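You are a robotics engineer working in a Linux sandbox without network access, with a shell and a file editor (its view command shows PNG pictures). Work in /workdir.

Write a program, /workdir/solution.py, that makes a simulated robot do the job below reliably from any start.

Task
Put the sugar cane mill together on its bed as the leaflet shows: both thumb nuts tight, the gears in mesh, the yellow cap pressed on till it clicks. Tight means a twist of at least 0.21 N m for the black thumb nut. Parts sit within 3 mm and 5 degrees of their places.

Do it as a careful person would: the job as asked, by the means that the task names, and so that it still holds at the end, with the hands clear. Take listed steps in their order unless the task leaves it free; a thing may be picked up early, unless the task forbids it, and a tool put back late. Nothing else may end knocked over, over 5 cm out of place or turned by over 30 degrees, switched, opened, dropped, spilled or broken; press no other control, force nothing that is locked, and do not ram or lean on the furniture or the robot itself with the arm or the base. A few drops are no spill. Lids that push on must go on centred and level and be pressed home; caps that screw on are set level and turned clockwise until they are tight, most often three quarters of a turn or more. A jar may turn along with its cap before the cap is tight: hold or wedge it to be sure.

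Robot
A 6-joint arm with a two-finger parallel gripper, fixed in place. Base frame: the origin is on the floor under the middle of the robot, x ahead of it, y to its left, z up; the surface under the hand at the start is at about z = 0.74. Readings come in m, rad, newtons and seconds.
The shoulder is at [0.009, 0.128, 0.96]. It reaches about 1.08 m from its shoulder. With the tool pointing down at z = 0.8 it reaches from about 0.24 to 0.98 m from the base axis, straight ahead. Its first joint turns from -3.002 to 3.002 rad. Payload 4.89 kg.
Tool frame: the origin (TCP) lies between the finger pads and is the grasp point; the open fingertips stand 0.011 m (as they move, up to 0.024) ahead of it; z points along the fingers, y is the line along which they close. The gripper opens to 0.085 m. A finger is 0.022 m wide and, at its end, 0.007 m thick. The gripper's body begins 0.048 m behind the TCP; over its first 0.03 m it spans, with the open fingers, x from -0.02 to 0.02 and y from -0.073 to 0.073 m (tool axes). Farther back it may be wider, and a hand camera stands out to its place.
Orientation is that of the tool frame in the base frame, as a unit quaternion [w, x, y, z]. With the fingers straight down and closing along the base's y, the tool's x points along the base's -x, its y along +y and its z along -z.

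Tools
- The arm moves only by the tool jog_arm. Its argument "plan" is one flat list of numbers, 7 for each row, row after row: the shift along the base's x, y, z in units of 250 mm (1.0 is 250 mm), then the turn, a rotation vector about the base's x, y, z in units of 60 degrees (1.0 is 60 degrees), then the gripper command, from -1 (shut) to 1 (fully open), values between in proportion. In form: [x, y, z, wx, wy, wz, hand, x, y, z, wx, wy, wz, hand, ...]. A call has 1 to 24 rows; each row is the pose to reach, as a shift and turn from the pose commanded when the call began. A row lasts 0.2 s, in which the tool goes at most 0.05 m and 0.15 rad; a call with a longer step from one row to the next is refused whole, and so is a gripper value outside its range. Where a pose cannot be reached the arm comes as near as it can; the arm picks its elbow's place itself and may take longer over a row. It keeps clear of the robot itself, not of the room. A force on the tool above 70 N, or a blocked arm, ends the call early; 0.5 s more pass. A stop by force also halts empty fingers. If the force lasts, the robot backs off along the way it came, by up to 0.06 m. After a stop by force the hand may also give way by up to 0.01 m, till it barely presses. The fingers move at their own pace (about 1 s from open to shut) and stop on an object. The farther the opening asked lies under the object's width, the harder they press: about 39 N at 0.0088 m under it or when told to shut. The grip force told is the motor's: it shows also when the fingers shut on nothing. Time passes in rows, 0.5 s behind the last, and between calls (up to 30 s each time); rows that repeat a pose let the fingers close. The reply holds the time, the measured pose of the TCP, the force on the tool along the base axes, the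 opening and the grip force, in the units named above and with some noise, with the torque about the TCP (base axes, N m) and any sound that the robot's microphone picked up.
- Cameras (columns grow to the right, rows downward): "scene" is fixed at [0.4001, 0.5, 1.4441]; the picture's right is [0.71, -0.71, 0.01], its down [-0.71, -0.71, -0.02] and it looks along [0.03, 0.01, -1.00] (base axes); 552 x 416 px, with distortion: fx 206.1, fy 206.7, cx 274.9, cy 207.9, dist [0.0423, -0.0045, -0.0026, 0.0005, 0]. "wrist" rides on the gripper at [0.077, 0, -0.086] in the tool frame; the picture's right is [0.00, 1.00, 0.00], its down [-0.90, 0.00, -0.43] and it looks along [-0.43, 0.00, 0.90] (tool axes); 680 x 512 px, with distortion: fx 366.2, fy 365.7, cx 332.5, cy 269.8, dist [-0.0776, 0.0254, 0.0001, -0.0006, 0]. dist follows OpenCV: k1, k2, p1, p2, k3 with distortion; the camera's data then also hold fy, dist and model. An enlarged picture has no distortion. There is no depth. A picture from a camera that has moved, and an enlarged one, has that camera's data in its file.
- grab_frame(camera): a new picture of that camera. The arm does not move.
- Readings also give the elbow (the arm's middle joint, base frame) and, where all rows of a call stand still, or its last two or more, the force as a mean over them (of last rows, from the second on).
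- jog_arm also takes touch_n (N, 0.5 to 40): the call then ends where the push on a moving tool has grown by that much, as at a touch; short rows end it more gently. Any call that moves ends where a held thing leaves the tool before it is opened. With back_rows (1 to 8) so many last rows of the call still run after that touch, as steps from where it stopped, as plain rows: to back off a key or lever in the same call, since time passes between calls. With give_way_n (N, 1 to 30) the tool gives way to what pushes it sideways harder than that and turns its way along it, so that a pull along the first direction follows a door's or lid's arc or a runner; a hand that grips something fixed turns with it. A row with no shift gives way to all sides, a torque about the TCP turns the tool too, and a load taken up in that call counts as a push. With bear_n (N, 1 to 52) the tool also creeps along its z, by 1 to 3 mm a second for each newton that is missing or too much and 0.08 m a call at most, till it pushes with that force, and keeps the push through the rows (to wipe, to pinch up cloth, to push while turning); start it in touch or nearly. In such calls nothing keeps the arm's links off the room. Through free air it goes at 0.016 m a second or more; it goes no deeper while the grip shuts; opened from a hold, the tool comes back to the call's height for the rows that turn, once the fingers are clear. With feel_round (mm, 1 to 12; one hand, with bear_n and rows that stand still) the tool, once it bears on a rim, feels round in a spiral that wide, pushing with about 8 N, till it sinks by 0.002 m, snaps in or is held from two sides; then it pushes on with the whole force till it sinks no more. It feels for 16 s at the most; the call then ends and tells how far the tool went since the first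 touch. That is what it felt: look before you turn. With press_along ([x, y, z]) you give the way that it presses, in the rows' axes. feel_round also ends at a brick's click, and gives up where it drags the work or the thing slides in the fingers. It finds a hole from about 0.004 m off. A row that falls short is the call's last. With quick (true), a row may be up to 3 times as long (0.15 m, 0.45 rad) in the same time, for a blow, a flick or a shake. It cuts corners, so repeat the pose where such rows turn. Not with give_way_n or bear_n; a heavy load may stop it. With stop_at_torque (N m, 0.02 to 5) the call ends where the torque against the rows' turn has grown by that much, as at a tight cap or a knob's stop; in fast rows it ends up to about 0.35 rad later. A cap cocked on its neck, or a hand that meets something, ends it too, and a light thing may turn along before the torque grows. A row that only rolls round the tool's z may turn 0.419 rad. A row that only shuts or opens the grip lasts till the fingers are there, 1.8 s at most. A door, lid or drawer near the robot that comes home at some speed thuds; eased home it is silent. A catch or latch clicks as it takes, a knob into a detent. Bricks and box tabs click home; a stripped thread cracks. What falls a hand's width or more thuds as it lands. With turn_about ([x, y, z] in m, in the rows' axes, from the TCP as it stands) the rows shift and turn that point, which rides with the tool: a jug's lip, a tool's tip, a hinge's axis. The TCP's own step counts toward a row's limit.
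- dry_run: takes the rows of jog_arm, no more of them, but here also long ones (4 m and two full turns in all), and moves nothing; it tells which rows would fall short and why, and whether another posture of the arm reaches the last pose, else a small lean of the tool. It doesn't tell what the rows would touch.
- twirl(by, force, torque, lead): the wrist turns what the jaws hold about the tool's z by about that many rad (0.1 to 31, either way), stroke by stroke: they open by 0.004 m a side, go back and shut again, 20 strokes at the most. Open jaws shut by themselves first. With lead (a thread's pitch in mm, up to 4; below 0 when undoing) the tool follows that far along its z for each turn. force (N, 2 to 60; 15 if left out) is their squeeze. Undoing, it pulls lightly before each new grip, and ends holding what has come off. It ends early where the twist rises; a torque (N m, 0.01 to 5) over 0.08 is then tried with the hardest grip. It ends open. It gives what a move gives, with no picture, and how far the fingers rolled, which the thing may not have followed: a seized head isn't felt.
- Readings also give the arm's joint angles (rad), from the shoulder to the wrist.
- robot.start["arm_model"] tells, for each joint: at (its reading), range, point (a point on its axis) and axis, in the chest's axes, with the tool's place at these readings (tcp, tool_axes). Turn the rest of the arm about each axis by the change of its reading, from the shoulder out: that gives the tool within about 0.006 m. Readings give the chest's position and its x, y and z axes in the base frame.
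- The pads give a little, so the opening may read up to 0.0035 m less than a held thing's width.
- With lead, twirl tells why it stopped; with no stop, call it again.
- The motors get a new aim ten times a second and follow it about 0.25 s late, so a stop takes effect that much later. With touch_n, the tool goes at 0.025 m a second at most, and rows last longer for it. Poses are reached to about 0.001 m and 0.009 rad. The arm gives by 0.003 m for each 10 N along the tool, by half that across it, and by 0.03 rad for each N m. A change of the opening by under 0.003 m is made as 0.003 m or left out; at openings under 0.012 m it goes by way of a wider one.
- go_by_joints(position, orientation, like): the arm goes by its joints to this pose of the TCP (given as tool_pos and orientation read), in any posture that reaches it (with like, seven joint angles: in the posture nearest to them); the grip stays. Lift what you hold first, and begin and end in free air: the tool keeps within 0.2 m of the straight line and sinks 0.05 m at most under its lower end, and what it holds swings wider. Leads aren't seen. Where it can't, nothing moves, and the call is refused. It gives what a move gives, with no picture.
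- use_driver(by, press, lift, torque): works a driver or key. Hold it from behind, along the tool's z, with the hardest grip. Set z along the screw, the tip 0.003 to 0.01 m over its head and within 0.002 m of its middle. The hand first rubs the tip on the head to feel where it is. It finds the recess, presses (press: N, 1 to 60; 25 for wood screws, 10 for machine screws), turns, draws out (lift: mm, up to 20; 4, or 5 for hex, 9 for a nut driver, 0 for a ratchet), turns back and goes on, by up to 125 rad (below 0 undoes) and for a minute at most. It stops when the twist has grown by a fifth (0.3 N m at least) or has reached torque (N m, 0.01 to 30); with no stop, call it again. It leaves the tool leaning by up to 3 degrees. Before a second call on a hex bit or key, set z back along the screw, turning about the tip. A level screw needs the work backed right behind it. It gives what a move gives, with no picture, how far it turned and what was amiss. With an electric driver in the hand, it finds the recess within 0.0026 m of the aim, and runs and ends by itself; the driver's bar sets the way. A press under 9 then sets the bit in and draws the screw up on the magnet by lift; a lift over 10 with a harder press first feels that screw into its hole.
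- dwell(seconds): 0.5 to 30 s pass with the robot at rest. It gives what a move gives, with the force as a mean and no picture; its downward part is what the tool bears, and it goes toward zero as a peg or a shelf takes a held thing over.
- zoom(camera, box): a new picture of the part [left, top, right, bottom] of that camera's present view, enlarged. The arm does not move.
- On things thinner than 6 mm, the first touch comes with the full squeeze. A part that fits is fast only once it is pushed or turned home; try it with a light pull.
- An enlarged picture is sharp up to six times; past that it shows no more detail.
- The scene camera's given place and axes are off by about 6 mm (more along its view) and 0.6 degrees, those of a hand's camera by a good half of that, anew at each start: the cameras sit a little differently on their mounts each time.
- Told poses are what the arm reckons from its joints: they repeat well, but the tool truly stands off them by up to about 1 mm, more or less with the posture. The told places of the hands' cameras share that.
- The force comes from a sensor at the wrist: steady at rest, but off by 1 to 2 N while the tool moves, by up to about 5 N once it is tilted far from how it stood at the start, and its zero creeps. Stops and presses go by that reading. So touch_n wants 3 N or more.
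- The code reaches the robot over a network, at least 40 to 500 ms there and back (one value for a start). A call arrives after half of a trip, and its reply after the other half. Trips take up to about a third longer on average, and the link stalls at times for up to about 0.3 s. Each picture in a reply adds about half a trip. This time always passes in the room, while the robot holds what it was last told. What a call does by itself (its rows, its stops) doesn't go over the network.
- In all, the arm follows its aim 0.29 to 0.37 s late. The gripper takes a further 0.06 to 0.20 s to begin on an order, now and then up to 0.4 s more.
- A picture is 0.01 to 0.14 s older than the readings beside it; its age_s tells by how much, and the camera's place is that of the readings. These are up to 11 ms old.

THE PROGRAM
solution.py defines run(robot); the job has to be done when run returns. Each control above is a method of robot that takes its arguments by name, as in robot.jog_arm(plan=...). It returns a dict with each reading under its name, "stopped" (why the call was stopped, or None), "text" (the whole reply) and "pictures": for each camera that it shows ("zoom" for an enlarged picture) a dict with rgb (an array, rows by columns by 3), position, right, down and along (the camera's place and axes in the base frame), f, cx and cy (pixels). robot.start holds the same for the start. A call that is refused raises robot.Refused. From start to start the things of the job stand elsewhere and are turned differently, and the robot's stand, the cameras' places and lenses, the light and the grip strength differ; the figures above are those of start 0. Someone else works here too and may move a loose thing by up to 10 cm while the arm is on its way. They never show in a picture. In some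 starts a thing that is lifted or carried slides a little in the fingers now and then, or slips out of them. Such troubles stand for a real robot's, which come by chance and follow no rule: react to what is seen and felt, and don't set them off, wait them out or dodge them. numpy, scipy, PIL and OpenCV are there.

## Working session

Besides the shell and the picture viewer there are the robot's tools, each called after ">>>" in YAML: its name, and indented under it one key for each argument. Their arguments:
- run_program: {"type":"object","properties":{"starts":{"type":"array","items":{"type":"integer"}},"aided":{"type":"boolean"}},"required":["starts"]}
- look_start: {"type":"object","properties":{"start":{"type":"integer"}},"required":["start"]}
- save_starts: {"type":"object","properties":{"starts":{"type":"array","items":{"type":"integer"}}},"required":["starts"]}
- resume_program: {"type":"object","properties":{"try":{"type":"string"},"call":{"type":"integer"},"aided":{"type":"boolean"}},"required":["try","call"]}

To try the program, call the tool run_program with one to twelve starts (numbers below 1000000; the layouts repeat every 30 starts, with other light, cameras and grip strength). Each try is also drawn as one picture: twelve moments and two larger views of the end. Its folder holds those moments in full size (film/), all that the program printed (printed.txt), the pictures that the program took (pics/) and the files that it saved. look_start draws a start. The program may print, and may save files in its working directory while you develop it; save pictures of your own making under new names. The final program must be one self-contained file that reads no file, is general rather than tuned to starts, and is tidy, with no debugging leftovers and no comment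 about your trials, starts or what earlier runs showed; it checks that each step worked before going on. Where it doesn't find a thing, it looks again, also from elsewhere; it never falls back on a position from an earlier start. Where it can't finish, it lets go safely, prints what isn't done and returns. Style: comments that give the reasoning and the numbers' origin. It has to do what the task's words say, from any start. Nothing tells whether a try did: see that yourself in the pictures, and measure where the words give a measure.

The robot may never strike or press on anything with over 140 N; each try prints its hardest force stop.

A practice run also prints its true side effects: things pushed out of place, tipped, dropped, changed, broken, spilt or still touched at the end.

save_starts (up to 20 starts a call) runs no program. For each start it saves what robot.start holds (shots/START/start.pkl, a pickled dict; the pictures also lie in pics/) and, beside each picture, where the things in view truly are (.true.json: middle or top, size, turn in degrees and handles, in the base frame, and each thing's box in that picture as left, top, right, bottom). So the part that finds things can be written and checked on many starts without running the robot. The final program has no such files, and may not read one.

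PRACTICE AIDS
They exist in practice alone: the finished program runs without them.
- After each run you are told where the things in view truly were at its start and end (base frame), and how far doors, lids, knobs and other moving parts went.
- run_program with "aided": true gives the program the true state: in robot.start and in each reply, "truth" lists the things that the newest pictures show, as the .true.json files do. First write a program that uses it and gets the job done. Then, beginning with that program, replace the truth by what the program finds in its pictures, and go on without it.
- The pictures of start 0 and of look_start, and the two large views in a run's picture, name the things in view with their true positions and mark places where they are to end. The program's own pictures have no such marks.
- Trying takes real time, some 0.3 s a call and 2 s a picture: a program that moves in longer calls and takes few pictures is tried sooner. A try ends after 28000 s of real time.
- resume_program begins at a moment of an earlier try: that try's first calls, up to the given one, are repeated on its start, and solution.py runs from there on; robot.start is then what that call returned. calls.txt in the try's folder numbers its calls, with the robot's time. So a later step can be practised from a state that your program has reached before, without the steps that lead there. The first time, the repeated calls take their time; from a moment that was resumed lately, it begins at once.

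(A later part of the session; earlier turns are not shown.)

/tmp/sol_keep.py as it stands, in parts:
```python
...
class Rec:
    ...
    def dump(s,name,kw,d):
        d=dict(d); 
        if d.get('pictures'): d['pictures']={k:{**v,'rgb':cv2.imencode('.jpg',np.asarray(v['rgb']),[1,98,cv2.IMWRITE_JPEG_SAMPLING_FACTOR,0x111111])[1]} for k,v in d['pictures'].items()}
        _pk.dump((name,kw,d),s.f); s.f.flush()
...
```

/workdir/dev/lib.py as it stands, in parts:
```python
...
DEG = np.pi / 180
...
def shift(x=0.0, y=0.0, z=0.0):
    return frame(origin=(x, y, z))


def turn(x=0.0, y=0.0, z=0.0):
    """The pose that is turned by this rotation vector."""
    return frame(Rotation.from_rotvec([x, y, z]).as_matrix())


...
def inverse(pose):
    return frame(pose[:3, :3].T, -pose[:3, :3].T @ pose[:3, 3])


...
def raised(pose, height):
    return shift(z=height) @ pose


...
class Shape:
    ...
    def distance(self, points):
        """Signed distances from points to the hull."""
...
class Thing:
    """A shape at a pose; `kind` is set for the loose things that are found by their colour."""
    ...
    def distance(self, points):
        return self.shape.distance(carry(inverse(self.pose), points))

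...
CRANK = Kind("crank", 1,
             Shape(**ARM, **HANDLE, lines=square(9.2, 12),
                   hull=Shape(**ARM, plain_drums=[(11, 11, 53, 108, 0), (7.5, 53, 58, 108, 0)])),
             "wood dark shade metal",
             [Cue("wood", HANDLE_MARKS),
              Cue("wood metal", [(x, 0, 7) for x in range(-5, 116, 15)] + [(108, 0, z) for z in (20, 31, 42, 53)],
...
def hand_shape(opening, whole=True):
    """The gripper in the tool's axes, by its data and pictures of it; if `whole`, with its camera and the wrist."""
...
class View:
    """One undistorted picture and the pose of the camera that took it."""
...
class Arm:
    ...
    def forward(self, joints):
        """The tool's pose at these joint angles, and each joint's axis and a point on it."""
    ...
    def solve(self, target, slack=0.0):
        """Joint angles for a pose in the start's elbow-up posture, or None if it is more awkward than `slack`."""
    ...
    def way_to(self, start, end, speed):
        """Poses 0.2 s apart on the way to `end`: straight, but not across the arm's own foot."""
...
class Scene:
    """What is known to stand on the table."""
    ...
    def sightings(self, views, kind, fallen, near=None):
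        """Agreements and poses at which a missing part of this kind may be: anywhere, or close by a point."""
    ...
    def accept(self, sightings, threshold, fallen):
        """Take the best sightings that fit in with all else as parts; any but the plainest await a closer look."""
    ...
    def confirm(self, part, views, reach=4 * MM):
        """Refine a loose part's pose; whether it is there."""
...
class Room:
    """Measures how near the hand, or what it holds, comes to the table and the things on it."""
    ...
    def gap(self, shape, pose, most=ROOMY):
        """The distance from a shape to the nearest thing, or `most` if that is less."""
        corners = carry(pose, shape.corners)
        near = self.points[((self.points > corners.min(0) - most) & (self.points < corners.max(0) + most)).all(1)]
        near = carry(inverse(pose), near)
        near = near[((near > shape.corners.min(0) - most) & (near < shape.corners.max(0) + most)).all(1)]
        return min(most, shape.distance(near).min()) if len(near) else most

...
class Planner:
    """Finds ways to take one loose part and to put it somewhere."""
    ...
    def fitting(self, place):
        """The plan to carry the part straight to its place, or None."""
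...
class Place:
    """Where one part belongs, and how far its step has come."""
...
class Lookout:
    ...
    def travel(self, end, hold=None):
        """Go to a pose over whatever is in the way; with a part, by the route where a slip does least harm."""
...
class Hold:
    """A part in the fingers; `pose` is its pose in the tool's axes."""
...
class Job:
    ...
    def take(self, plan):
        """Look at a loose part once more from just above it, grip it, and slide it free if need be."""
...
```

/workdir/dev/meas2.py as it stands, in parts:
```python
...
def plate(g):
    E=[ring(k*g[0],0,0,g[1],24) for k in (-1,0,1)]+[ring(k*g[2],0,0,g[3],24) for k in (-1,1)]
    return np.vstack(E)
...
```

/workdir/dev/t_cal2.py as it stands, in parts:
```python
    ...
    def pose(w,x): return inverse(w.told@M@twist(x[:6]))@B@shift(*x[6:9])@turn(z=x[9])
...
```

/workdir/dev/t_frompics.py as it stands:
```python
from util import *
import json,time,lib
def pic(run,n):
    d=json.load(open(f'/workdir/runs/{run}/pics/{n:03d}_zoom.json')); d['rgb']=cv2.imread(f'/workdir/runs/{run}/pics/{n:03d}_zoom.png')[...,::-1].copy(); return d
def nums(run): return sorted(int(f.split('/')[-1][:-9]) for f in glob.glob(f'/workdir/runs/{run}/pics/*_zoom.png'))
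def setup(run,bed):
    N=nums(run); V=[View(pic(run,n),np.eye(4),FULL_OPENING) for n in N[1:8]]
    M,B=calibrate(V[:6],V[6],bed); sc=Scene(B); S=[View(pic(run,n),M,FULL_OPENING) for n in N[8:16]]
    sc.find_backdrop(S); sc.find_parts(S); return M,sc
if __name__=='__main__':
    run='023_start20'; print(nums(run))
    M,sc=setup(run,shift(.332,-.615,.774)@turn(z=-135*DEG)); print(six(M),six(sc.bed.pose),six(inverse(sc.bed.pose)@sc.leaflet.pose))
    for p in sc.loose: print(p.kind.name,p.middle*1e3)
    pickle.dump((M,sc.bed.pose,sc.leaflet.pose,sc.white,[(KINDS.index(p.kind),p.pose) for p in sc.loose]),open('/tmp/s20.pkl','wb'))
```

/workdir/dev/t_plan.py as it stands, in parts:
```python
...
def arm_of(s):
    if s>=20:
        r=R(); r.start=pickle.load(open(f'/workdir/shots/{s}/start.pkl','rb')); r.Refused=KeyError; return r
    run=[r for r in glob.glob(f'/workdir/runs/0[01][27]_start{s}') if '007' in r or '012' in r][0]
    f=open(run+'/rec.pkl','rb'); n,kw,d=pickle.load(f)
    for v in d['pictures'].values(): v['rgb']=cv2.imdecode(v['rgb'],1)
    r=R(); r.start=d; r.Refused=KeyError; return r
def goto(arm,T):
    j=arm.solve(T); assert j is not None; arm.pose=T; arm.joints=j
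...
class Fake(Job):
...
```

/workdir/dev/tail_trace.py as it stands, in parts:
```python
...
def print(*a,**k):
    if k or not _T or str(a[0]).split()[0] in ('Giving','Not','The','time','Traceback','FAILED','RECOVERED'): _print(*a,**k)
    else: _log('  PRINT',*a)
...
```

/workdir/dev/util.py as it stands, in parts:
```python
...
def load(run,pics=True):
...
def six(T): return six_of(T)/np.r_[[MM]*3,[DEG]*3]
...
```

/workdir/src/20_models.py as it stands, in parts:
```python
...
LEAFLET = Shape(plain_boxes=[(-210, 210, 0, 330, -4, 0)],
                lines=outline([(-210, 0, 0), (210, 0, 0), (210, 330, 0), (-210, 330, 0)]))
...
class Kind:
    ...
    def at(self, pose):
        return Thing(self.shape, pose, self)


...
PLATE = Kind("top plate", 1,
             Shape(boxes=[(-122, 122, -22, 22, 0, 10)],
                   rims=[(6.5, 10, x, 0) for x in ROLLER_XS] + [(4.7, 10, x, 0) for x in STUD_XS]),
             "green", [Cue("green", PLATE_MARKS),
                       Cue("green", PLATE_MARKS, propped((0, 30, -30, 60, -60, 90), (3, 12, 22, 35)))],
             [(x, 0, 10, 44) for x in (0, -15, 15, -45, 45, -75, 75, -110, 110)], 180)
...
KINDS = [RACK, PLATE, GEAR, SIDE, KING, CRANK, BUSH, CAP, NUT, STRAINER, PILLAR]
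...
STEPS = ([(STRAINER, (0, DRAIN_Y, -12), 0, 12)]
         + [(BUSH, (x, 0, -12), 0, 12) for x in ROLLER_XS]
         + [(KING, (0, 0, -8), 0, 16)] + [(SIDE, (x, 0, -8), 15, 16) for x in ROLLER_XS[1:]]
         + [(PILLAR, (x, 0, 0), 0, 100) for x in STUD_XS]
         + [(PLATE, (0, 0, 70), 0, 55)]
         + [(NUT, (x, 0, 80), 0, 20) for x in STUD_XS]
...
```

View /tmp/m.png

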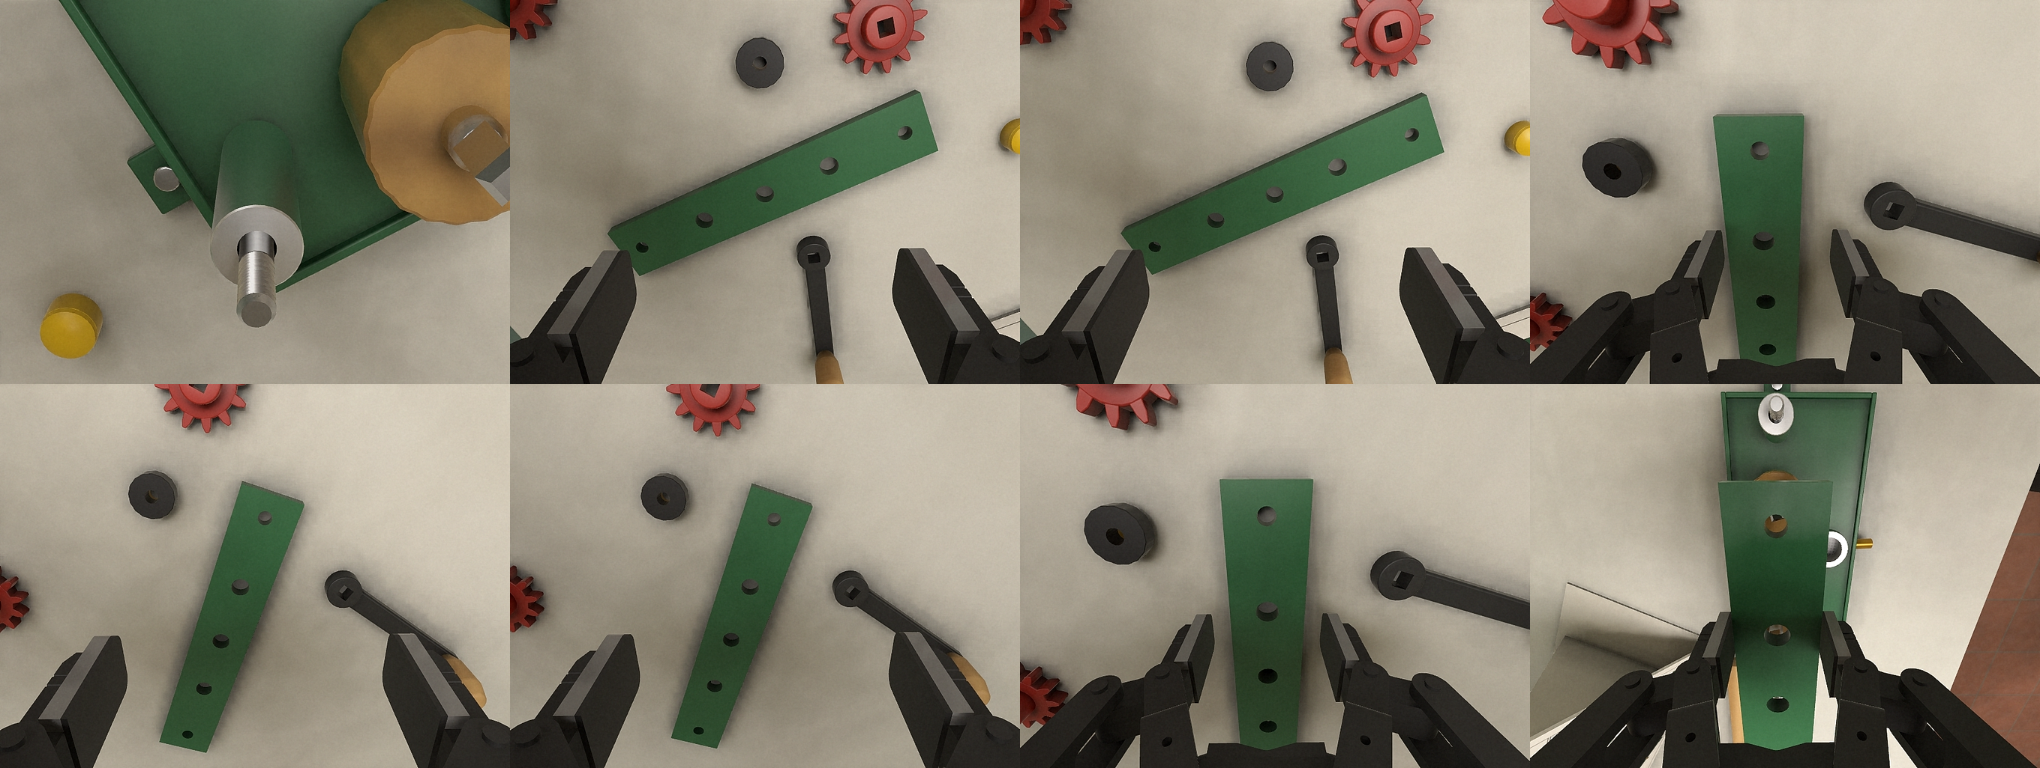

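```bash
cd /workdir; sed -n 1,140p src/20_models.py; sed -n 1,40p dev/t_plan.py; ls shots
```

```text
# ---------------------------------------------------------------------------- the mill

# The bed's axes: the origin is the middle bush hole in the bed's floor, x runs along the row
# of holes (to the right as the leaflet draws it) and y points away from the spout.
TABLE_NOMINAL = 0.74
FLOOR_HEIGHT = 34 * MM
TABLE_XS, TABLE_YS = (-0.65, 0.65), (-0.27, 0.43)      # the table that the bed is bolted to
ROLLER_XS = (0, -50, 50)
STUD_XS = (-105, 105)
DRAIN_Y = -52
BED_RIMS = [(9.55, 0, x, 0) for x in ROLLER_XS] + [(15.6, 0, 0, DRAIN_Y)]
BED_WALLS = [(-130, 130, -80, -76, 0, 5), (-130, 130, 41, 45, 0, 5),
             (-130, -126, -80, 45, 0, 5), (126, 130, -80, 45, 0, 5)]
BED_SOLIDS = BED_WALLS + [
    (-130, 130, -80, 45, -20, 0),
    (-128, -98, -70, 37, -34, -20), (98, 128, -70, 37, -34, -20),       # feet
    (-154, -128, -13, 13, -34, -26), (128, 154, -13, 13, -34, -26),     # bolted tabs
    (-5, 5, -101, -80, -20, -7)]                                        # spout
STUDS = [(3.9, 0, 100, x, 0) for x in STUD_XS]
BED_HOLES = Shape(rims=BED_RIMS, plain_drums=STUDS, plain_boxes=BED_WALLS)
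BED = Shape(rims=BED_RIMS, plain_drums=STUDS, plain_boxes=BED_SOLIDS,
            lines=outline([(-130, -80, 5), (130, -80, 5), (130, 45, 5), (-130, 45, 5)]))

# The leaflet's board: y runs up its face, which leans back from its foot on the table.
LEAFLET_SLOPE = 62 * DEG
LEAFLET = Shape(plain_boxes=[(-210, 210, 0, 330, -4, 0)],
                lines=outline([(-210, 0, 0), (210, 0, 0), (210, 330, 0), (-210, 330, 0)]))


def square(side, z):
    half = side / 2
    return outline([(half, half, z), (-half, half, z), (-half, -half, z), (half, -half, z)])


def teeth(z):
    """The flanks and tips of a gear's twelve teeth, four of which face the flats of its bore."""
    tooth = [(20, -2.7, z), (24.5, -2.5, z), (28, -1.1, z), (28, 1.1, z), (24.5, 2.5, z), (20, 2.7, z)]
    rows = [carry(turn(z=k * 30 * DEG), tooth) for k in range(12)]
    return [pair for row in rows for pair in zip(row, row[1:])]


def bevelled(radius, low, high, bevel=0.5):
    """A drum with both rims broken, as two drums."""
    return [(radius, low + bevel, high - bevel), (radius - bevel, low, high)]


def roller(square_top, pin=(), lines=()):
    """A roller from the tip of its journal: body, round neck, square shaft and the king's pin."""
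    return Shape(drums=[(5, 2, 16), *bevelled(22.7, 16, 76, 0.8), (6, 76, 87), *pin], plain_drums=[(3.5, 0, 2)],
                 boxes=[(-4.2, 4.2, -4.2, 4.2, 87, square_top)], lines=lines)


def ring_marks(radius, *heights):
    return [(radius * np.cos(a), radius * np.sin(a), z) for z in heights for a in np.arange(8) * np.pi / 4]


class Cue:
    """How to spot a part: `marks` are points within it that show one of the colours from any side, `bare`
    are points that do not, which tell it from a shadow, and `tilts` (degrees) are how it may rest."""

    def __init__(self, colours, marks, tilts=(0,), bare=()):
        self.colours = set(colours.split())
        self.marks, self.bare = np.multiply(marks, MM), np.reshape(bare, (-1, 3)) * MM
        self.tilts = [np.multiply(tilt if np.ndim(tilt) else (0, tilt, 0), DEG) for tilt in tilts]


class Kind:
    """A sort of loose thing. Its own z is its axis as it is fitted, measured from its underside.

    cues: one for the part as it is laid out, and one for how else it may lie after a fall.
    colours: all that it may pass for. period: the turn about z that leaves it looking the same (0 if it
    is round). holds: (x, low, high, width) of upright stretches that the fingers can pinch.
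    """

    def __init__(self, name, count, shape, colours, cues, holds=(), period=0):
        self.name, self.count, self.shape, self.colours = name, count, shape, set(colours.split())
        self.cues, self.holds, self.period = cues, holds, period * DEG
        self.core = cues[0].marks.mean(0)

    def resting(self, tilt, level=0.0):
        """Its pose on a level surface, turned by the rotation vector `tilt`, with its core above the origin."""
        pose = turn(*tilt) @ shift(*-self.core)
        return raised(pose, level - carry(pose, self.shape.skin)[:, 2].min())

    def at(self, pose):
        return Thing(self.shape, pose, self)


# A fit mends some 10 degrees, so after a fall the tilts are tried twice that far apart.
TUMBLED = np.arange(1, 10) * 20


def propped(rolls, pitches):
    """The tilts of a long part that has rolled about its length and has one end propped up."""
    return [six_of(turn(y=pitch * DEG) @ turn(x=roll * DEG))[3:] / DEG for roll in rolls for pitch in pitches]


def roller_cues(colour):
    """A roller stands on a narrow tip, so even as laid out it may have toppled, or lean on something."""
    marks = ring_marks(17, 20, 45, 70)
    return Cue(colour, marks, (0, 90, 75, 60, 45, 30)), Cue(colour, marks, (15, 105, 120, 135, 150))


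SIDE = Kind("side roller", 2, roller(104, lines=square(5.4, 108)), "wood", roller_cues("wood"), [(0, 16, 76, 46)], 90)
KING = Kind("king roller", 1, roller(121, [(3.7, 121, 132)]), "dark shade metal", roller_cues("dark"),
            [(0, 16, 76, 46)], 90)
RACK = Kind("rack", 1,
            Shape(boxes=[(-144, 144, -34, 34, 0, 20)],
                  rims=[(15.6, 20, 109, 0)] + [(5.6, 20, x, 0) for x in (39, -35, -109)]),
            "wood", [Cue("wood", [(x, y, 18) for x in (-138, -70, 0, 70, 138) for y in (-28, 28)])], period=360)
PLATE_MARKS = [(x, y, 8) for x in (-118, -75, -25, 25, 75, 118) for y in (-17, 17)]
PLATE = Kind("top plate", 1,
             Shape(boxes=[(-122, 122, -22, 22, 0, 10)],
                   rims=[(6.5, 10, x, 0) for x in ROLLER_XS] + [(4.7, 10, x, 0) for x in STUD_XS]),
             "green", [Cue("green", PLATE_MARKS),
                       Cue("green", PLATE_MARKS, propped((0, 30, -30, 60, -60, 90), (3, 12, 22, 35)))],
             [(x, 0, 10, 44) for x in (0, -15, 15, -45, 45, -75, 75, -110, 110)], 180)
# The thin disc halfway up a gear's teeth hides their far face.
GEAR = Kind("gear", 3,
            Shape(drums=[(12, 10, 22)], plain_drums=[(20, 0, 10), (28, 4, 6)],
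                  lines=teeth(0) + teeth(10) + square(9.2, 0) + square(9.2, 22),
                  hull=Shape(drums=[(28, 0, 10), (12, 10, 22)])),
            "red", [Cue("red", ring_marks(18, 8)), Cue("red", ring_marks(19, 2, 8) + ring_marks(10, 20), TUMBLED)],
            [(0, 10, 22, 24), (0, 0, 10, 55.5)], 90)
ARM = dict(drums=[(12.5, 0, 12)], boxes=[(10, 117, -8, 8, 3, 11)])
HANDLE = dict(tapers=[(7.2, 10.4, 11, 21.5, 108, 0), (10.4, 11.3, 21.5, 46, 108, 0), (11.3, 8.8, 46, 56, 108, 0)],
              plain_drums=[(7.2, 11, 22, 108, 0), (10.4, 21.5, 47, 108, 0), (8.8, 46, 56, 108, 0)],
              rims=[(7.2, 11.2, 108, 0), (8.8, 56, 108, 0)])
HANDLE_MARKS = np.add(ring_marks(6, 25, 45), (108, 0, 0))
CRANK = Kind("crank", 1,
             Shape(**ARM, **HANDLE, lines=square(9.2, 12),
                   hull=Shape(**ARM, plain_drums=[(11, 11, 53, 108, 0), (7.5, 53, 58, 108, 0)])),
             "wood dark shade metal",
             [Cue("wood", HANDLE_MARKS),
              Cue("wood metal", [(x, 0, 7) for x in range(-5, 116, 15)] + [(108, 0, z) for z in (20, 31, 42, 53)],
                  propped(range(-120, 181, 30), (0, 15, -15, 32, -32)))],
             [(x, 3, 11, 16) for x in (50, 35, 65, 76)] + [(108, 30, 52, 22)], 360)
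BUSH = Kind("bush", 3, Shape(drums=[(9, 0, 12), *bevelled(14, 12, 20)], rims=[(5.4, 20), (5.4, 0)]),
            "yellow",
            [Cue("yellow", ring_marks(11, 17)), Cue("yellow", ring_marks(12, 17) + ring_marks(7, 2), TUMBLED)],
from util import *
import time,lib
class R: pass
PATHS=[]
def arm_of(s):
    if s>=20:
        r=R(); r.start=pickle.load(open(f'/workdir/shots/{s}/start.pkl','rb')); r.Refused=KeyError; return r
    run=[r for r in glob.glob(f'/workdir/runs/0[01][27]_start{s}') if '007' in r or '012' in r][0]
    f=open(run+'/rec.pkl','rb'); n,kw,d=pickle.load(f)
    for v in d['pictures'].values(): v['rgb']=cv2.imdecode(v['rgb'],1)
    r=R(); r.start=d; r.Refused=KeyError; return r
def goto(arm,T):
    j=arm.solve(T); assert j is not None; arm.pose=T; arm.joints=j
def desc(plan):
    T=plan.part.pose@plan.grasp.tool
    return f'{plan.part.kind.name} worth {plan.worth:.1f} lean {lean(T[:3,2])/DEG:.0f}->{lean((plan.goal@plan.grasp.tool)[:3,2])/DEG:.0f} w {plan.grasp.width*1e3:.0f} slide {np.linalg.norm(plan.slide)*1e3:.0f}'+' DRAG'*(not plan.grasp.lifts)+' lying'*(not upright(plan.goal))
class Fake(Job):
    def take(s,plan):
        s.plan=plan; goto(s.arm,shift(*plan.slide)@plan.part.pose@plan.grasp.tool); s.scene.loose.remove(plan.part)
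    def route(s,goal,h):
        g=s.plan.grasp; s.arm.opening=g.width; hold=Hold.__new__(Hold); hold.arm,hold.part,hold.grasp,hold.pose=s.arm,s.plan.part,g,inverse(g.tool); out=[]
        s.arm.move=lambda *p:out.extend(p); t=time.time()
        try: s.lookout.travel(raised(goal,h+.015)@g.tool,hold)
        except Setback: return None
        PATHS.append((s.plan.part.kind.name,time.time()-t,[carry(inverse(s.scene.bed.pose)@p@hold.pose,[hold.part.shape.middle,(0,0,0)]) for p in [s.arm.pose]+out]))
        return [round((p[2,3]-s.scene.level)*1e3) for p in out]
    def put_down(s,goal):
        print('    stage',desc(s.plan),s.route(goal,0)); s.scene.loose.append(s.plan.part.kind.at(goal))
    def let_go(s,*a):
        print('    stage',desc(s.plan)); return s.plan.part.kind.at(s.plan.goal)
    def go_at(s,place):
        if not any(p.kind is place.kind for p in s.scene.loose): print('   none',place.kind.name); return True
        plan=s.plan_for(place)
        if plan is None: return False
        s.take(plan); r=s.route(plan.goal,place.mouth)
        if plan.worth<2 or plan.slide.any() or r is None: print('    fit',desc(plan),r)
        s.scene.fitted.append(place.kind.at(plan.goal)); return True
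def job_of(s):
    B,L,parts=pickle.load(open(f'/workdir/dev/scene_{s}.pkl','rb')); J=Fake(arm_of(s))
    sc=J.lookout.scene=Scene(B); sc.leaflet=Thing(LEAFLET,L); sc.loose=[KINDS[k].at(p) for k,p in parts]
0
1
10
11
12
13
14
15
16
17
18
19
2
20
21
22
23
24
25
26
3
4
5
6
7
8
9
```

>>> save_starts:
  starts: [27,28,29]

```text
shots/27: start.pkl, pics/000_scene.true.json, pics/000_wrist.true.json
shots/28: start.pkl, pics/000_scene.true.json, pics/000_wrist.true.json
shots/29: start.pkl, pics/000_scene.true.json, pics/000_wrist.true.json
```

```bash
cd /workdir; sed -n 140,230p src/20_models.py; cat > dev/t_leaf28.py <<'E'
from t_plan import *
from t_frompics import pic
M,B,L,white,parts=pickle.load(open('/tmp/s28.pkl','rb'))
J=Fake(arm_of(28)); sc=J.lookout.scene=Scene(B); sc.leaflet=Thing(LEAFLET,L)
print('bed',six(B),'leaf',six(inverse(B)@L))
J.places=[Place(B,*s) for s in STEPS]
k=[p.kind for p in J.places].index(PLATE)
sc.fitted=[p.kind.at(p.pose) for p in J.places[:k]]
sc.loose=[KINDS[i].at(p) for i,p in parts if KINDS[i] not in [q.kind for q in J.places[:k]]]
for p in sc.loose: print(p.kind.name, six(inverse(B)@p.pose))
for n in (340,343,344,347,350,351,354,360):
    v=View(pic('029_start28',n),M,0.085); print(n,six(inverse(B)@v.tool), 'j',J.arm.solve(v.tool))
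E
cd dev; python t_leaf28.py; cat ../shots/28/pics/000_scene.true.json | head -c 3000
```

```text
            [Cue("yellow", ring_marks(11, 17)), Cue("yellow", ring_marks(12, 17) + ring_marks(7, 2), TUMBLED)],
            [(0, 12, 20, 28), (0, 0, 12, 18)])
CAP = Kind("cap", 1,
           Shape(drums=[(11, 0, 11)], rims=[(10.7, 13), (4, 0)],
                 plain_drums=[(10.7, 11, 13), (9.5, 13, 14.3), (6, 14.3, 15.7)]),
           "yellow", [Cue("yellow", ring_marks(7, 9) + [(0, 0, 9)]), Cue("yellow", ring_marks(9, 2, 12), TUMBLED)],
           [(0, 0, 13, 22)])
# Standing, the grey parts show by their dark hollows. Upset, they show only by their many edges.
NUT = Kind("thumb nut", 2, Shape(drums=[(9, 0, 3), *bevelled(14.8, 3, 15)], rims=[(4.2, 15), (4.2, 0)]),
           "dark shade metal",
           [Cue("dark", ring_marks(11, 11), bare=ring_marks(26, 8)), Cue("metal", ring_marks(13, 5, 13), TUMBLED)],
           [(0, 3, 15, 30)])
STRAINER = Kind("strainer", 1, Shape(drums=[(15, 0, 12), *bevelled(19, 12, 21)], rims=[(13, 21)]), "shade metal",
                [Cue("shade", ring_marks(8, 18), bare=ring_marks(16, 21)),
                 Cue("metal", ring_marks(13, 2) + ring_marks(17, 19), (0, *TUMBLED))],
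                [(0, 12, 21, 38), (0, 0, 12, 30)])
PILLAR = Kind("pillar", 2, Shape(drums=bevelled(11, 0, 70), rims=[(4.4, 70), (4.4, 0)]), "shade metal",
              [Cue("shade", ring_marks(2, 70), bare=ring_marks(8, 70)),
               Cue("metal", ring_marks(9, 3, 35, 67), (90, 75, 60, 45, 30))], [(0, 0, 70, 22)])
# Large and plainly coloured things first, so that their holes and shadows are accounted for.
KINDS = [RACK, PLATE, GEAR, SIDE, KING, CRANK, BUSH, CAP, NUT, STRAINER, PILLAR]
# Squares, whose turn shows only in a close-up, and the steps in which it is open to doubt.
SQUARES = {SIDE: (Shape(boxes=[(-4.2, 4.2, -4.2, 4.2, 87, 104)]), 2 * DEG),
           KING: (Shape(boxes=[(-4.2, 4.2, -4.2, 4.2, 87, 121)]), 2 * DEG),
           GEAR: (Shape(lines=square(9.2, 22), hull=Shape(drums=[(12, 21, 22)])), 30 * DEG)}

# The leaflet's steps in their order: the part, its seat in the bed's axes, its turn there, and the
# height above the seat at which it first meets a hole or a shaft. With a tooth of the king's gear
# pointing along the row, the side gears mesh when they stand half a tooth (15 degrees) round.
STEPS = ([(STRAINER, (0, DRAIN_Y, -12), 0, 12)]
         + [(BUSH, (x, 0, -12), 0, 12) for x in ROLLER_XS]
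         + [(KING, (0, 0, -8), 0, 16)] + [(SIDE, (x, 0, -8), 15, 16) for x in ROLLER_XS[1:]]
         + [(PILLAR, (x, 0, 0), 0, 100) for x in STUD_XS]
         + [(PLATE, (0, 0, 70), 0, 55)]
         + [(NUT, (x, 0, 80), 0, 20) for x in STUD_XS]
         + [(GEAR, (0, 0, 80), 0, 45)] + [(GEAR, (x, 0, 80), 15, 21) for x in ROLLER_XS[1:]]
         + [(CRANK, (0, 0, 102), 0, 23), (CAP, (0, 0, 115), 0, 10)])


# ---------------------------------------------------------------------------- the hand

# Where the hand camera is meant to sit in the tool's axes: right, down, along and place.
CAMERA_TILT = 25.5 * DEG
MOUNT = shift(0.077, 0, -0.086) @ turn(y=-CAMERA_TILT) @ turn(z=np.pi / 2)
FULL_OPENING = 0.085
# Crisp edges of the wide open fingers: their bevels, their pads and their ends.
FINGER_EDGES = np.vstack([line_edge(np.multiply(a, (1, side, 1)) * MM, np.multiply(b, (1, side, 1)) * MM, 0.7 * MM)
                          for side in (1, -1) for a, b in [
                              ((11, 44.37, 4), (11, 44.37, -21)), ((11, 49.54, 4), (11, 49.54, -21)),
                              ((11, 44.6, 7.45), (11, 48.6, 7.45)), ((-11, 42.93, 3), (-11, 42.93, -19)),
                              ((-5, 42.6, 10.15), (5, 42.6, 10.15))]])


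def fingertip(opening):
    """How far the tips stand ahead of the TCP: 10.3 mm when open, then on the arc of a 57 mm link."""
    return (np.sqrt(57.2 ** 2 - (opening / MM / 2 - 5.3) ** 2) - 33.0) * MM


@lru_cache(64)
def hand_shape(opening, whole=True):
    """The gripper in the tool's axes, by its data and pictures of it; if `whole`, with its camera and the wrist."""
    pad, tip = opening / MM / 2, fingertip(opening) / MM
    finger = [(-11, 11, pad, pad + 7, tip - 38, tip),
              (-8, 8, pad + 7, pad + 13, tip - 38, tip - 6),
              (-19.5, 19.5, pad + 1, pad + 16, tip - 52, tip - 37),
              (-14, 14, pad + 16, pad + 34, tip - 60, tip - 42),
              (-14, 14, pad + 20, max(50, pad + 34), tip - 72, tip - 55),
              (-19.5, 19.5, max(pad - 12, 3), pad + 12, tip - 68, tip - 50)]
    other = [(x0, x1, -y1, -y0, z0, z1) for x0, x1, y0, y1, z0, z1 in finger]
    body = [(-19.5, 19.5, -30, 30, -100, -48), (-19.5, 19.5, -72, 72, -98, tip - 68)]
    fittings = [(-56, -30, -14, 14, -123, -83), (30, 70, -8, 8, -128, -102), (62, 99, -15, 15, -117, -81)]
    wrist = [(39, -190, -99), (60, -300, -190)]
    if not whole:
        return Shape(plain_boxes=finger + other + body)
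    return Shape(plain_boxes=finger + other + body + fittings, plain_drums=wrist)


bed [ 543.88 -402.4   774.19   -0.     -0.   -134.95] leaf [ 74.06 186.82 -34.01  61.98   1.74   2.9 ]
rack [-319.73   29.98  -33.78    0.09    0.11    0.05]
top plate [ 385.64    1.89  -33.99   -0.02    0.   -177.69]
gear [ 474.14 -179.89  -34.      0.     -0.01 -155.3 ]
gear [ 184.8  -127.51  -33.87   -0.01    0.01  152.69]
gear [277.22 -72.75 -33.99   0.01   0.01 173.73]
crank [ 24.51  55.65 -34.18   0.03   0.06 140.45]
cap [207.3   32.84 -33.83  -0.02  -0.   134.95]
thumb nut [ 267.42 -206.35  -33.86   -0.01   -0.    134.95]
thumb nut [352.25 -82.47 -33.92  -0.    -0.   134.95]
340 [105.66   0.57 139.76 -90.08 155.72   0.06] j [-1.08  0.42  1.67  2.09  1.57  0.23]
343 [ 368.84  -37.81  137.33   99.11 -150.01    0.32] j [-1.47  0.5   1.54  2.04  1.57 -0.29]
344 [ 368.76  -37.87  137.44   99.11 -150.01    0.3 ] j [-1.47  0.5   1.54  2.04  1.57 -0.29]
347 [385.53   1.03  13.12  -3.29 179.67   0.03] j [-1.46  0.74  1.5   2.25  1.57  0.86]
350 [ 346.08  -14.34  136.93   33.07 -176.78   -0.05] j [-1.43  0.52  1.51  2.03  1.57  0.56]
351 [ 346.15  -14.27  136.93   33.06 -176.78   -0.06] j [-1.43  0.53  1.51  2.03  1.57  0.56]
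354 [ 395.51   -7.     13.04    3.58 -179.76    0.02] j [-1.48  0.74  1.5   2.24  1.57  0.84]
360 [  -0.07   -0.83  163.59 -179.9    -0.66    0.21] j [-0.91  0.39  1.64  2.03  1.57 -1.7 ]
{"time_s": 0.0, "things": [{"name": "brass bush", "centre": [0.514, -0.301, 0.75], "size": [0.028, 0.028, 0.02], "yaw": -179.0, "tilt": 0, "foot_top_z": [0.74, 0.76], "box": [276, 188, 282, 194]}, {"name": "pale side roller", "centre": [0.779, -0.053, 0.794], "size": [0.046, 0.046, 0.108], "yaw": -102.0, "tilt": 0, "foot_top_z": [0.74, 0.848], "box": [193, 208, 209, 229]}, {"name": "red gear", "centre": [0.323, -0.444, 0.751], "size": [0.056, 0.056, 0.022], "yaw": 108.0, "tilt": 0, "foot_top_z": [0.74, 0.762], "box": [316, 174, 328, 182]}, {"name": "brass bush", "centre": [0.553, -0.065, 0.75], "size": [0.028, 0.028, 0.02], "yaw": -74.0, "tilt": 0, "foot_top_z": [0.74, 0.76], "box": [256, 226, 264, 234]}, {"name": "dark king roller", "centre": [0.54, -0.154, 0.806], "size": [0.046, 0.046, 0.132], "yaw": -4.0, "tilt": 0, "foot_top_z": [0.74, 0.872], "box": [261, 192, 273, 217]}, {"name": "red gear", "centre": [0.297, -0.548, 0.751], "size": [0.056, 0.056, 0.022], "yaw": -141.0, "tilt": 0, "foot_top_z": [0.74, 0.762], "box": [322, 162, 333, 170]}, {"name": "brass bush", "centre": [0.484, -0.223, 0.75], "size": [0.028, 0.028, 0.02], "yaw": -66.0, "tilt": 0, "foot_top_z": [0.74, 0.76], "box": [280, 201, 287, 207]}, {"name": "pale side roller", "centre": [0.803, -0.302, 0.794], "size": [0.046, 0.046, 0.108], "yaw": 40.0, "tilt": 0, "foot_top_z": [0.74, 0.848], "box": [210, 167, 223, 187]}, {"name": "red gear", "centre": [0.082, -0.612, 0.751], "size": [0.056, 0.056, 0.022], "yaw": 130.0, "tilt": 0, "foot_top_z": [0.74, 0.762], "box": [363, 158, 375, 166]}, {"name": "juice strainer", "centre":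 [0.935, -0.208, 0.75], "size": [0.038, 0.038, 0.021], "yaw": -38.0, "tilt": 0, "foot_top_z": [0.74, 0.761], "box": [177, 191, 186, 199]}, {"name": "spacer pillar", "centre": [0.375, -0.34, 0.775], "size": [0.022, 0.022, 0.07], "yaw": 2.0, "tilt": 0, "foot_top_z": [0.74, 0.81], "box": [307, 178, 314, 193]}, {"name": "spacer pillar", "centre": [0.556, -0.26, 0.775], "size": [0.022, 0.022, 0.07], "yaw": 36.0, "tilt": 0, "foot_top_z": [0.74, 0.81], "box": [265, 185, 270, 200]}, {"name": "green top plate", "centre": [0.273, -0.677, 0.745], "size": [0.244, 0.044, 0.01], "yaw": 47.0, "tilt": 0, "foot_top_z": [0.74, 0.75], "box": [313, 143, 350, 163]}, {"name": "mill crank", "centre": [0.619, -0.455, 0.769], "size": [0.132, 0.025, 0.058], "yaw": 5.0, "tilt": 0, "foot_top_z": [0.74, 0.798], "box": [249, 161, 268, 172]}, {"name": "black thumb nut", "centre": [0.237, -0.594, 0.747], "size": [0.03, 0.03, 0.015], "yaw": -110.0, "tilt": 0, "foot_top_z": [0.74, 0.755], "box": [336, 159, 342, 163]}, {"name": "black thumb nut", "centre": [0.209, -0.447, 0.747], "size": [0.03, 0.03, 0.015], "yaw": 126.0, "tilt": 0, "foot_top_z": [0.74, 0.755], "box": [342, 176, 349, 182]}]}
```

```bash
cd /workdir/dev; cat >> t_leaf28.py <<'E'
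sc.white=white
crank=[p for p in sc.loose if p.kind is CRANK][0]; plate=[p for p in sc.loose if p.kind is PLATE][0]
sc.loose.remove(crank); sc.loose.remove(plate)
V=[View(pic('029_start28',n),M,0.085) for n in (344,351)]
plate.pose=B@shift(.3955,-.007,-.034)@turn(z=-177.7*DEG); sc.loose.append(plate); print(sc.confirm(plate,V[1:],0.012),six(inverse(B)@plate.pose))
sc.accept(sc.sightings(V,CRANK,False),0.3,False); print([(p.kind.name,six(inverse(B)@p.pose)) for p in sc.loose if p.kind is CRANK])
place=J.places[k]
goto(J.arm,V[1].tool)
plan=Planner(J.arm,sc,plate).fitting(place); print(six(inverse(B)@plate.pose@plan.grasp.tool),six(inverse(B)@plan.goal@plan.grasp.tool))
J.take(plan); g=plan.grasp; J.arm.opening=g.width
hold=Hold.__new__(Hold); hold.arm,hold.part,hold.grasp,hold.pose=J.arm,plate,g,inverse(g.tool); out=[]
J.arm.move=lambda *p:out.extend(p)
J.lookout.travel(raised(plan.goal,place.mouth+.015)@g.tool,hold)
for p in out: print('stop',six(inverse(B)@p))
poses=[J.arm.pose]
for t in out: poses+=J.arm.way_to(poses[-1],t,0.2)[1:]
room=Room(J.arm,[sc.leaflet],sc.level)
for i,p in enumerate(poses):
    j=J.arm.solve(p); pts=J.arm.forward(j)[2]
    seg=np.vstack([np.linspace(a,b,10) for a,b in zip(pts[1:],pts[2:])])
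    print(i,six(inverse(B)@p),'hand %.0f plate %.0f'%(room.gap(hand_shape(.044),p,.2)*1e3,room.gap(PLATE.shape,p@hold.pose,.2)*1e3),'links',sc.leaflet.distance(seg).reshape(-1,10).min(1)*1e3,j)
pickle.dump(poses,open('/tmp/poses28.pkl','wb'))
E
python t_leaf28.py | tail -n +19
```

```text
True [ 395.62   -6.78  -34.      0.      0.02 -177.71]
[('crank', array([371.98,  65.9 , -34.17,  -0.02,   0.03,  75.06]))]
[395.62  -6.78 -10.49  -3.6  179.96   0.02] [   0.     -0.     93.51 -180.      0.      0.  ]
stop [395.62  -6.78  37.51  -3.6  179.96   0.02]
stop [  70.    120.     15.51 -180.      0.      0.  ]
stop [  -0.     60.    153.71 -180.      0.      0.  ]
stop [   0.      0.    163.51 -180.      0.      0.  ]
0 [395.62  -6.78 -10.49  -3.6  179.96   0.02] hand 176 plate 187 links [746.12 469.36 377.46 282.67] [-1.48  0.78  1.51  2.29  1.57  0.84]
1 [395.62  -6.78  13.51  -3.6  179.96   0.02] hand 186 plate 189 links [748.59 480.23 388.68 293.23] [-1.48  0.74  1.5   2.24  1.57  0.84]
2 [395.62  -6.78  37.51  -3.6  179.96   0.02] hand 196 plate 193 links [749.79 491.12 399.91 303.84] [-1.48  0.71  1.49  2.2   1.57  0.84]
3 [394.79  -6.46  37.45  -4.31 179.95   0.02] hand 195 plate 194 links [749.87 490.59 399.58 303.25] [-1.47  0.71  1.49  2.2   1.57  0.83]
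4 [392.37  -5.52  37.29  -6.38 179.89   0.02] hand 193 plate 195 links [750.12 489.07 398.6  301.51] [-1.47  0.71  1.49  2.2   1.57  0.81]
5 [388.46  -3.99  37.03  -9.73 179.73   0.02] hand 190 plate 197 links [750.53 486.61 397.05 298.72] [-1.46  0.71  1.49  2.2   1.57  0.78]
6 [383.16  -1.93  36.67 -14.27 179.43   0.02] hand 186 plate 197 links [751.08 483.28 394.99 295.  ] [-1.46  0.7   1.5   2.2   1.57  0.74]
7 [376.56   0.64  36.22 -19.9  178.89   0.02] hand 181 plate 197 links [751.78 479.16 392.5  290.45] [-1.45  0.7   1.5   2.2   1.57  0.69]
8 [368.78   3.67  35.7  -26.52 178.03   0.02] hand 177 plate 195 links [752.61 474.33 389.65 285.22] [-1.44  0.7   1.5   2.21  1.57  0.62]
9 [359.89   7.13  35.1  -34.02 176.75   0.02] hand 172 plate 190 links [753.52 468.85 386.53 279.43] [-1.42  0.7   1.51  2.21  1.57  0.55]
10 [350.02  10.97  34.43 -42.29 174.96   0.02] hand 164 plate 181 links [754.18 462.8  383.17 273.23] [-1.41  0.7   1.51  2.21  1.57  0.47]
11 [339.25  15.17  33.7  -51.21 172.56   0.02] hand 157 plate 168 links [754.9  456.27 379.49 266.77] [-1.39  0.7   1.51  2.21  1.57  0.39]
12 [327.68  19.67  32.92 -60.63 169.48   0.02] hand 152 plate 151 links [755.68 449.32 375.53 260.23] [-1.37  0.7   1.51  2.22  1.57  0.29]
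13 [315.42  24.44  32.09 -70.42 165.65   0.02] hand 150 plate 129 links [756.51 442.05 371.31 253.76] [-1.35  0.7   1.51  2.22  1.57  0.2 ]
14 [302.56  29.45  31.22 -80.42 161.03   0.01] hand 148 plate 103 links [756.79 434.53 366.85 247.54] [-1.34  0.7   1.51  2.22  1.57  0.09]
15 [289.21  34.65  30.32 -90.49 155.59   0.01] hand 145 plate 77 links [757.05 426.83 362.2  241.7 ] [-1.31  0.71  1.51  2.22  1.57 -0.01]
16 [ 275.46   40.     29.39 -100.48  149.34    0.01] hand 142 plate 55 links [757.3  419.05 357.39 235.86] [-1.29  0.71  1.51  2.22  1.57 -0.12]
17 [ 261.41   45.47   28.44 -110.24  142.28    0.01] hand 139 plate 44 links [756.98 411.26 352.43 229.9 ] [-1.27  0.71  1.51  2.22  1.57 -0.23]
18 [ 247.16   51.02   27.48 -119.64  134.48    0.01] hand 136 plate 37 links [753.56 403.54 347.37 223.85] [-1.25  0.72  1.5   2.22  1.57 -0.35]
19 [ 232.81   56.61   26.51 -128.54  126.      0.01] hand 133 plate 32 links [749.28 395.96 342.23 217.76] [-1.23  0.72  1.5   2.22  1.57 -0.46]
20 [ 218.46   62.2    25.54 -136.85  116.92    0.01] hand 125 plate 25 links [744.84 388.57 337.06 211.67] [-1.21  0.73  1.49  2.22  1.57 -0.58]
21 [ 204.21   67.74   24.58 -144.46  107.38    0.  ] hand 115 plate 19 links [740.27 381.19 331.88 205.62] [-1.18  0.73  1.48  2.22  1.57 -0.69]
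22 [ 190.16   73.21   23.63 -151.32   97.48    0.  ] hand 106 plate 15 links [735.62 373.86 326.74 199.66] [-1.16  0.74  1.48  2.21  1.57 -0.8 ]
23 [ 176.41   78.57   22.7  -157.37   87.36    0.  ] hand 97 plate 13 links [730.92 366.63 321.66 193.82] [-1.14  0.74  1.47  2.21  1.57 -0.91]
24 [ 163.05   83.77   21.8  -162.61   77.18    0.  ] hand 89 plate 13 links [726.23 359.56 316.69 188.15] [-1.12  0.75  1.45  2.21  1.57 -1.02]
25 [ 150.19   88.78   20.93 -167.03   67.09    0.  ] hand 81 plate 14 links [721.58 352.72 311.87 182.69] [-1.1   0.76  1.44  2.2   1.57 -1.12]
26 [ 137.93   93.55   20.1  -170.66   57.23    0.  ] hand 73 plate 16 links [717.03 346.15 307.25 177.49] [-1.08  0.77  1.43  2.2   1.57 -1.22]
27 [ 126.37   98.05   19.32 -173.55   47.74    0.  ] hand 65 plate 19 links [712.65 339.93 302.85 172.58] [-1.06  0.77  1.42  2.19  1.57 -1.31]
28 [ 115.6   102.25   18.59 -175.77   38.78    0.  ] hand 59 plate 22 links [708.47 334.11 298.74 168.01] [-1.05  0.78  1.41  2.19  1.57 -1.4 ]
29 [ 105.72  106.09   17.92 -177.4    30.48    0.  ] hand 54 plate 27 links [704.57 328.76 294.94 163.81] [-1.03  0.79  1.4   2.18  1.57 -1.48]
30 [  96.84  109.55   17.32 -178.53   22.95    0.  ] hand 49 plate 31 links [701.01 323.93 291.51 160.04] [-1.02  0.79  1.38  2.18  1.57 -1.55]
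31 [  89.05  112.58   16.8  -179.26   16.31    0.  ] hand 46 plate 35 links [697.83 319.68 288.49 156.73] [-1.01  0.8   1.37  2.18  1.57 -1.61]
32 [  82.46  115.15   16.35 -179.68   10.68   -0.  ] hand 43 plate 39 links [695.11 316.07 285.92 153.93] [-1.    0.81  1.37  2.17  1.57 -1.67]
33 [  77.16  117.21   15.99 -179.9     6.14   -0.  ] hand 42 plate 41 links [692.89 313.17 283.84 151.68] [-0.99  0.81  1.36  2.17  1.57 -1.71]
34 [  73.25  118.74   15.73 -179.98    2.78   -0.  ] hand 40 plate 44 links [691.25 311.02 282.31 150.02] [-0.99  0.81  1.35  2.17  1.57 -1.74]
35 [  70.83  119.68   15.56 -180.      0.71   -0.  ] hand 40 plate 45 links [690.23 309.7  281.36 148.99] [-0.98  0.82  1.35  2.17  1.57 -1.76]
36 [  70.    120.     15.51 -180.      0.      0.  ] hand 39 plate 46 links [689.88 309.24 281.04 148.64] [-0.98  0.82  1.35  2.16  1.57 -1.77]
37 [  66.12  116.68   23.16 -180.      0.      0.  ] hand 46 plate 52 links [696.39 315.2  287.46 154.97] [-0.98  0.8   1.36  2.16  1.57 -1.76]
38 [  56.12  108.1    42.91 -180.      0.      0.  ] hand 62 plate 68 links [713.11 330.54 304.03 171.3 ] [-0.97  0.76  1.38  2.14  1.57 -1.75]
39 [  42.45   96.38   69.9  -180.      0.      0.  ] hand 84 plate 91 links [735.7  351.45 326.68 193.63] [-0.95  0.7   1.41  2.1   1.57 -1.74]
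40 [  27.55   83.62   99.31 -180.      0.      0.  ] hand 109 plate 115 links [759.81 374.16 351.38 217.98] [-0.93  0.64  1.43  2.07  1.57 -1.72]
41 [  13.88   71.9   126.31 -180.     -0.      0.  ] hand 131 plate 137 links [781.19 394.86 373.97 240.29] [-0.92  0.58  1.44  2.02  1.57 -1.7 ]
42 [   3.88   63.32  146.05 -180.     -0.      0.  ] hand 147 plate 154 links [796.31 409.97 390.5  256.61] [-0.9   0.55  1.45  1.99  1.57 -1.69]
43 [  -0.     60.    153.71 -180.     -0.      0.  ] hand 154 plate 160 links [800.32 415.81 396.91 262.94] [-0.9   0.53  1.45  1.98  1.57 -1.68]
44 [  -0.     44.44  156.25 -180.     -0.      0.  ] hand 168 plate 175 links [805.81 430.97 411.78 277.85] [-0.9   0.5   1.5   1.99  1.57 -1.69]
45 [  -0.     15.56  160.97 -180.      0.      0.  ] hand 196 plate 200 links [812.97 459.15 439.38 305.53] [-0.91  0.43  1.59  2.02  1.57 -1.69]
46 [   0.      0.    163.51 -180.      0.      0.  ] hand 200 plate 200 links [815.04 474.35 454.24 320.44] [-0.91  0.39  1.63  2.03  1.57 -1.69]
```

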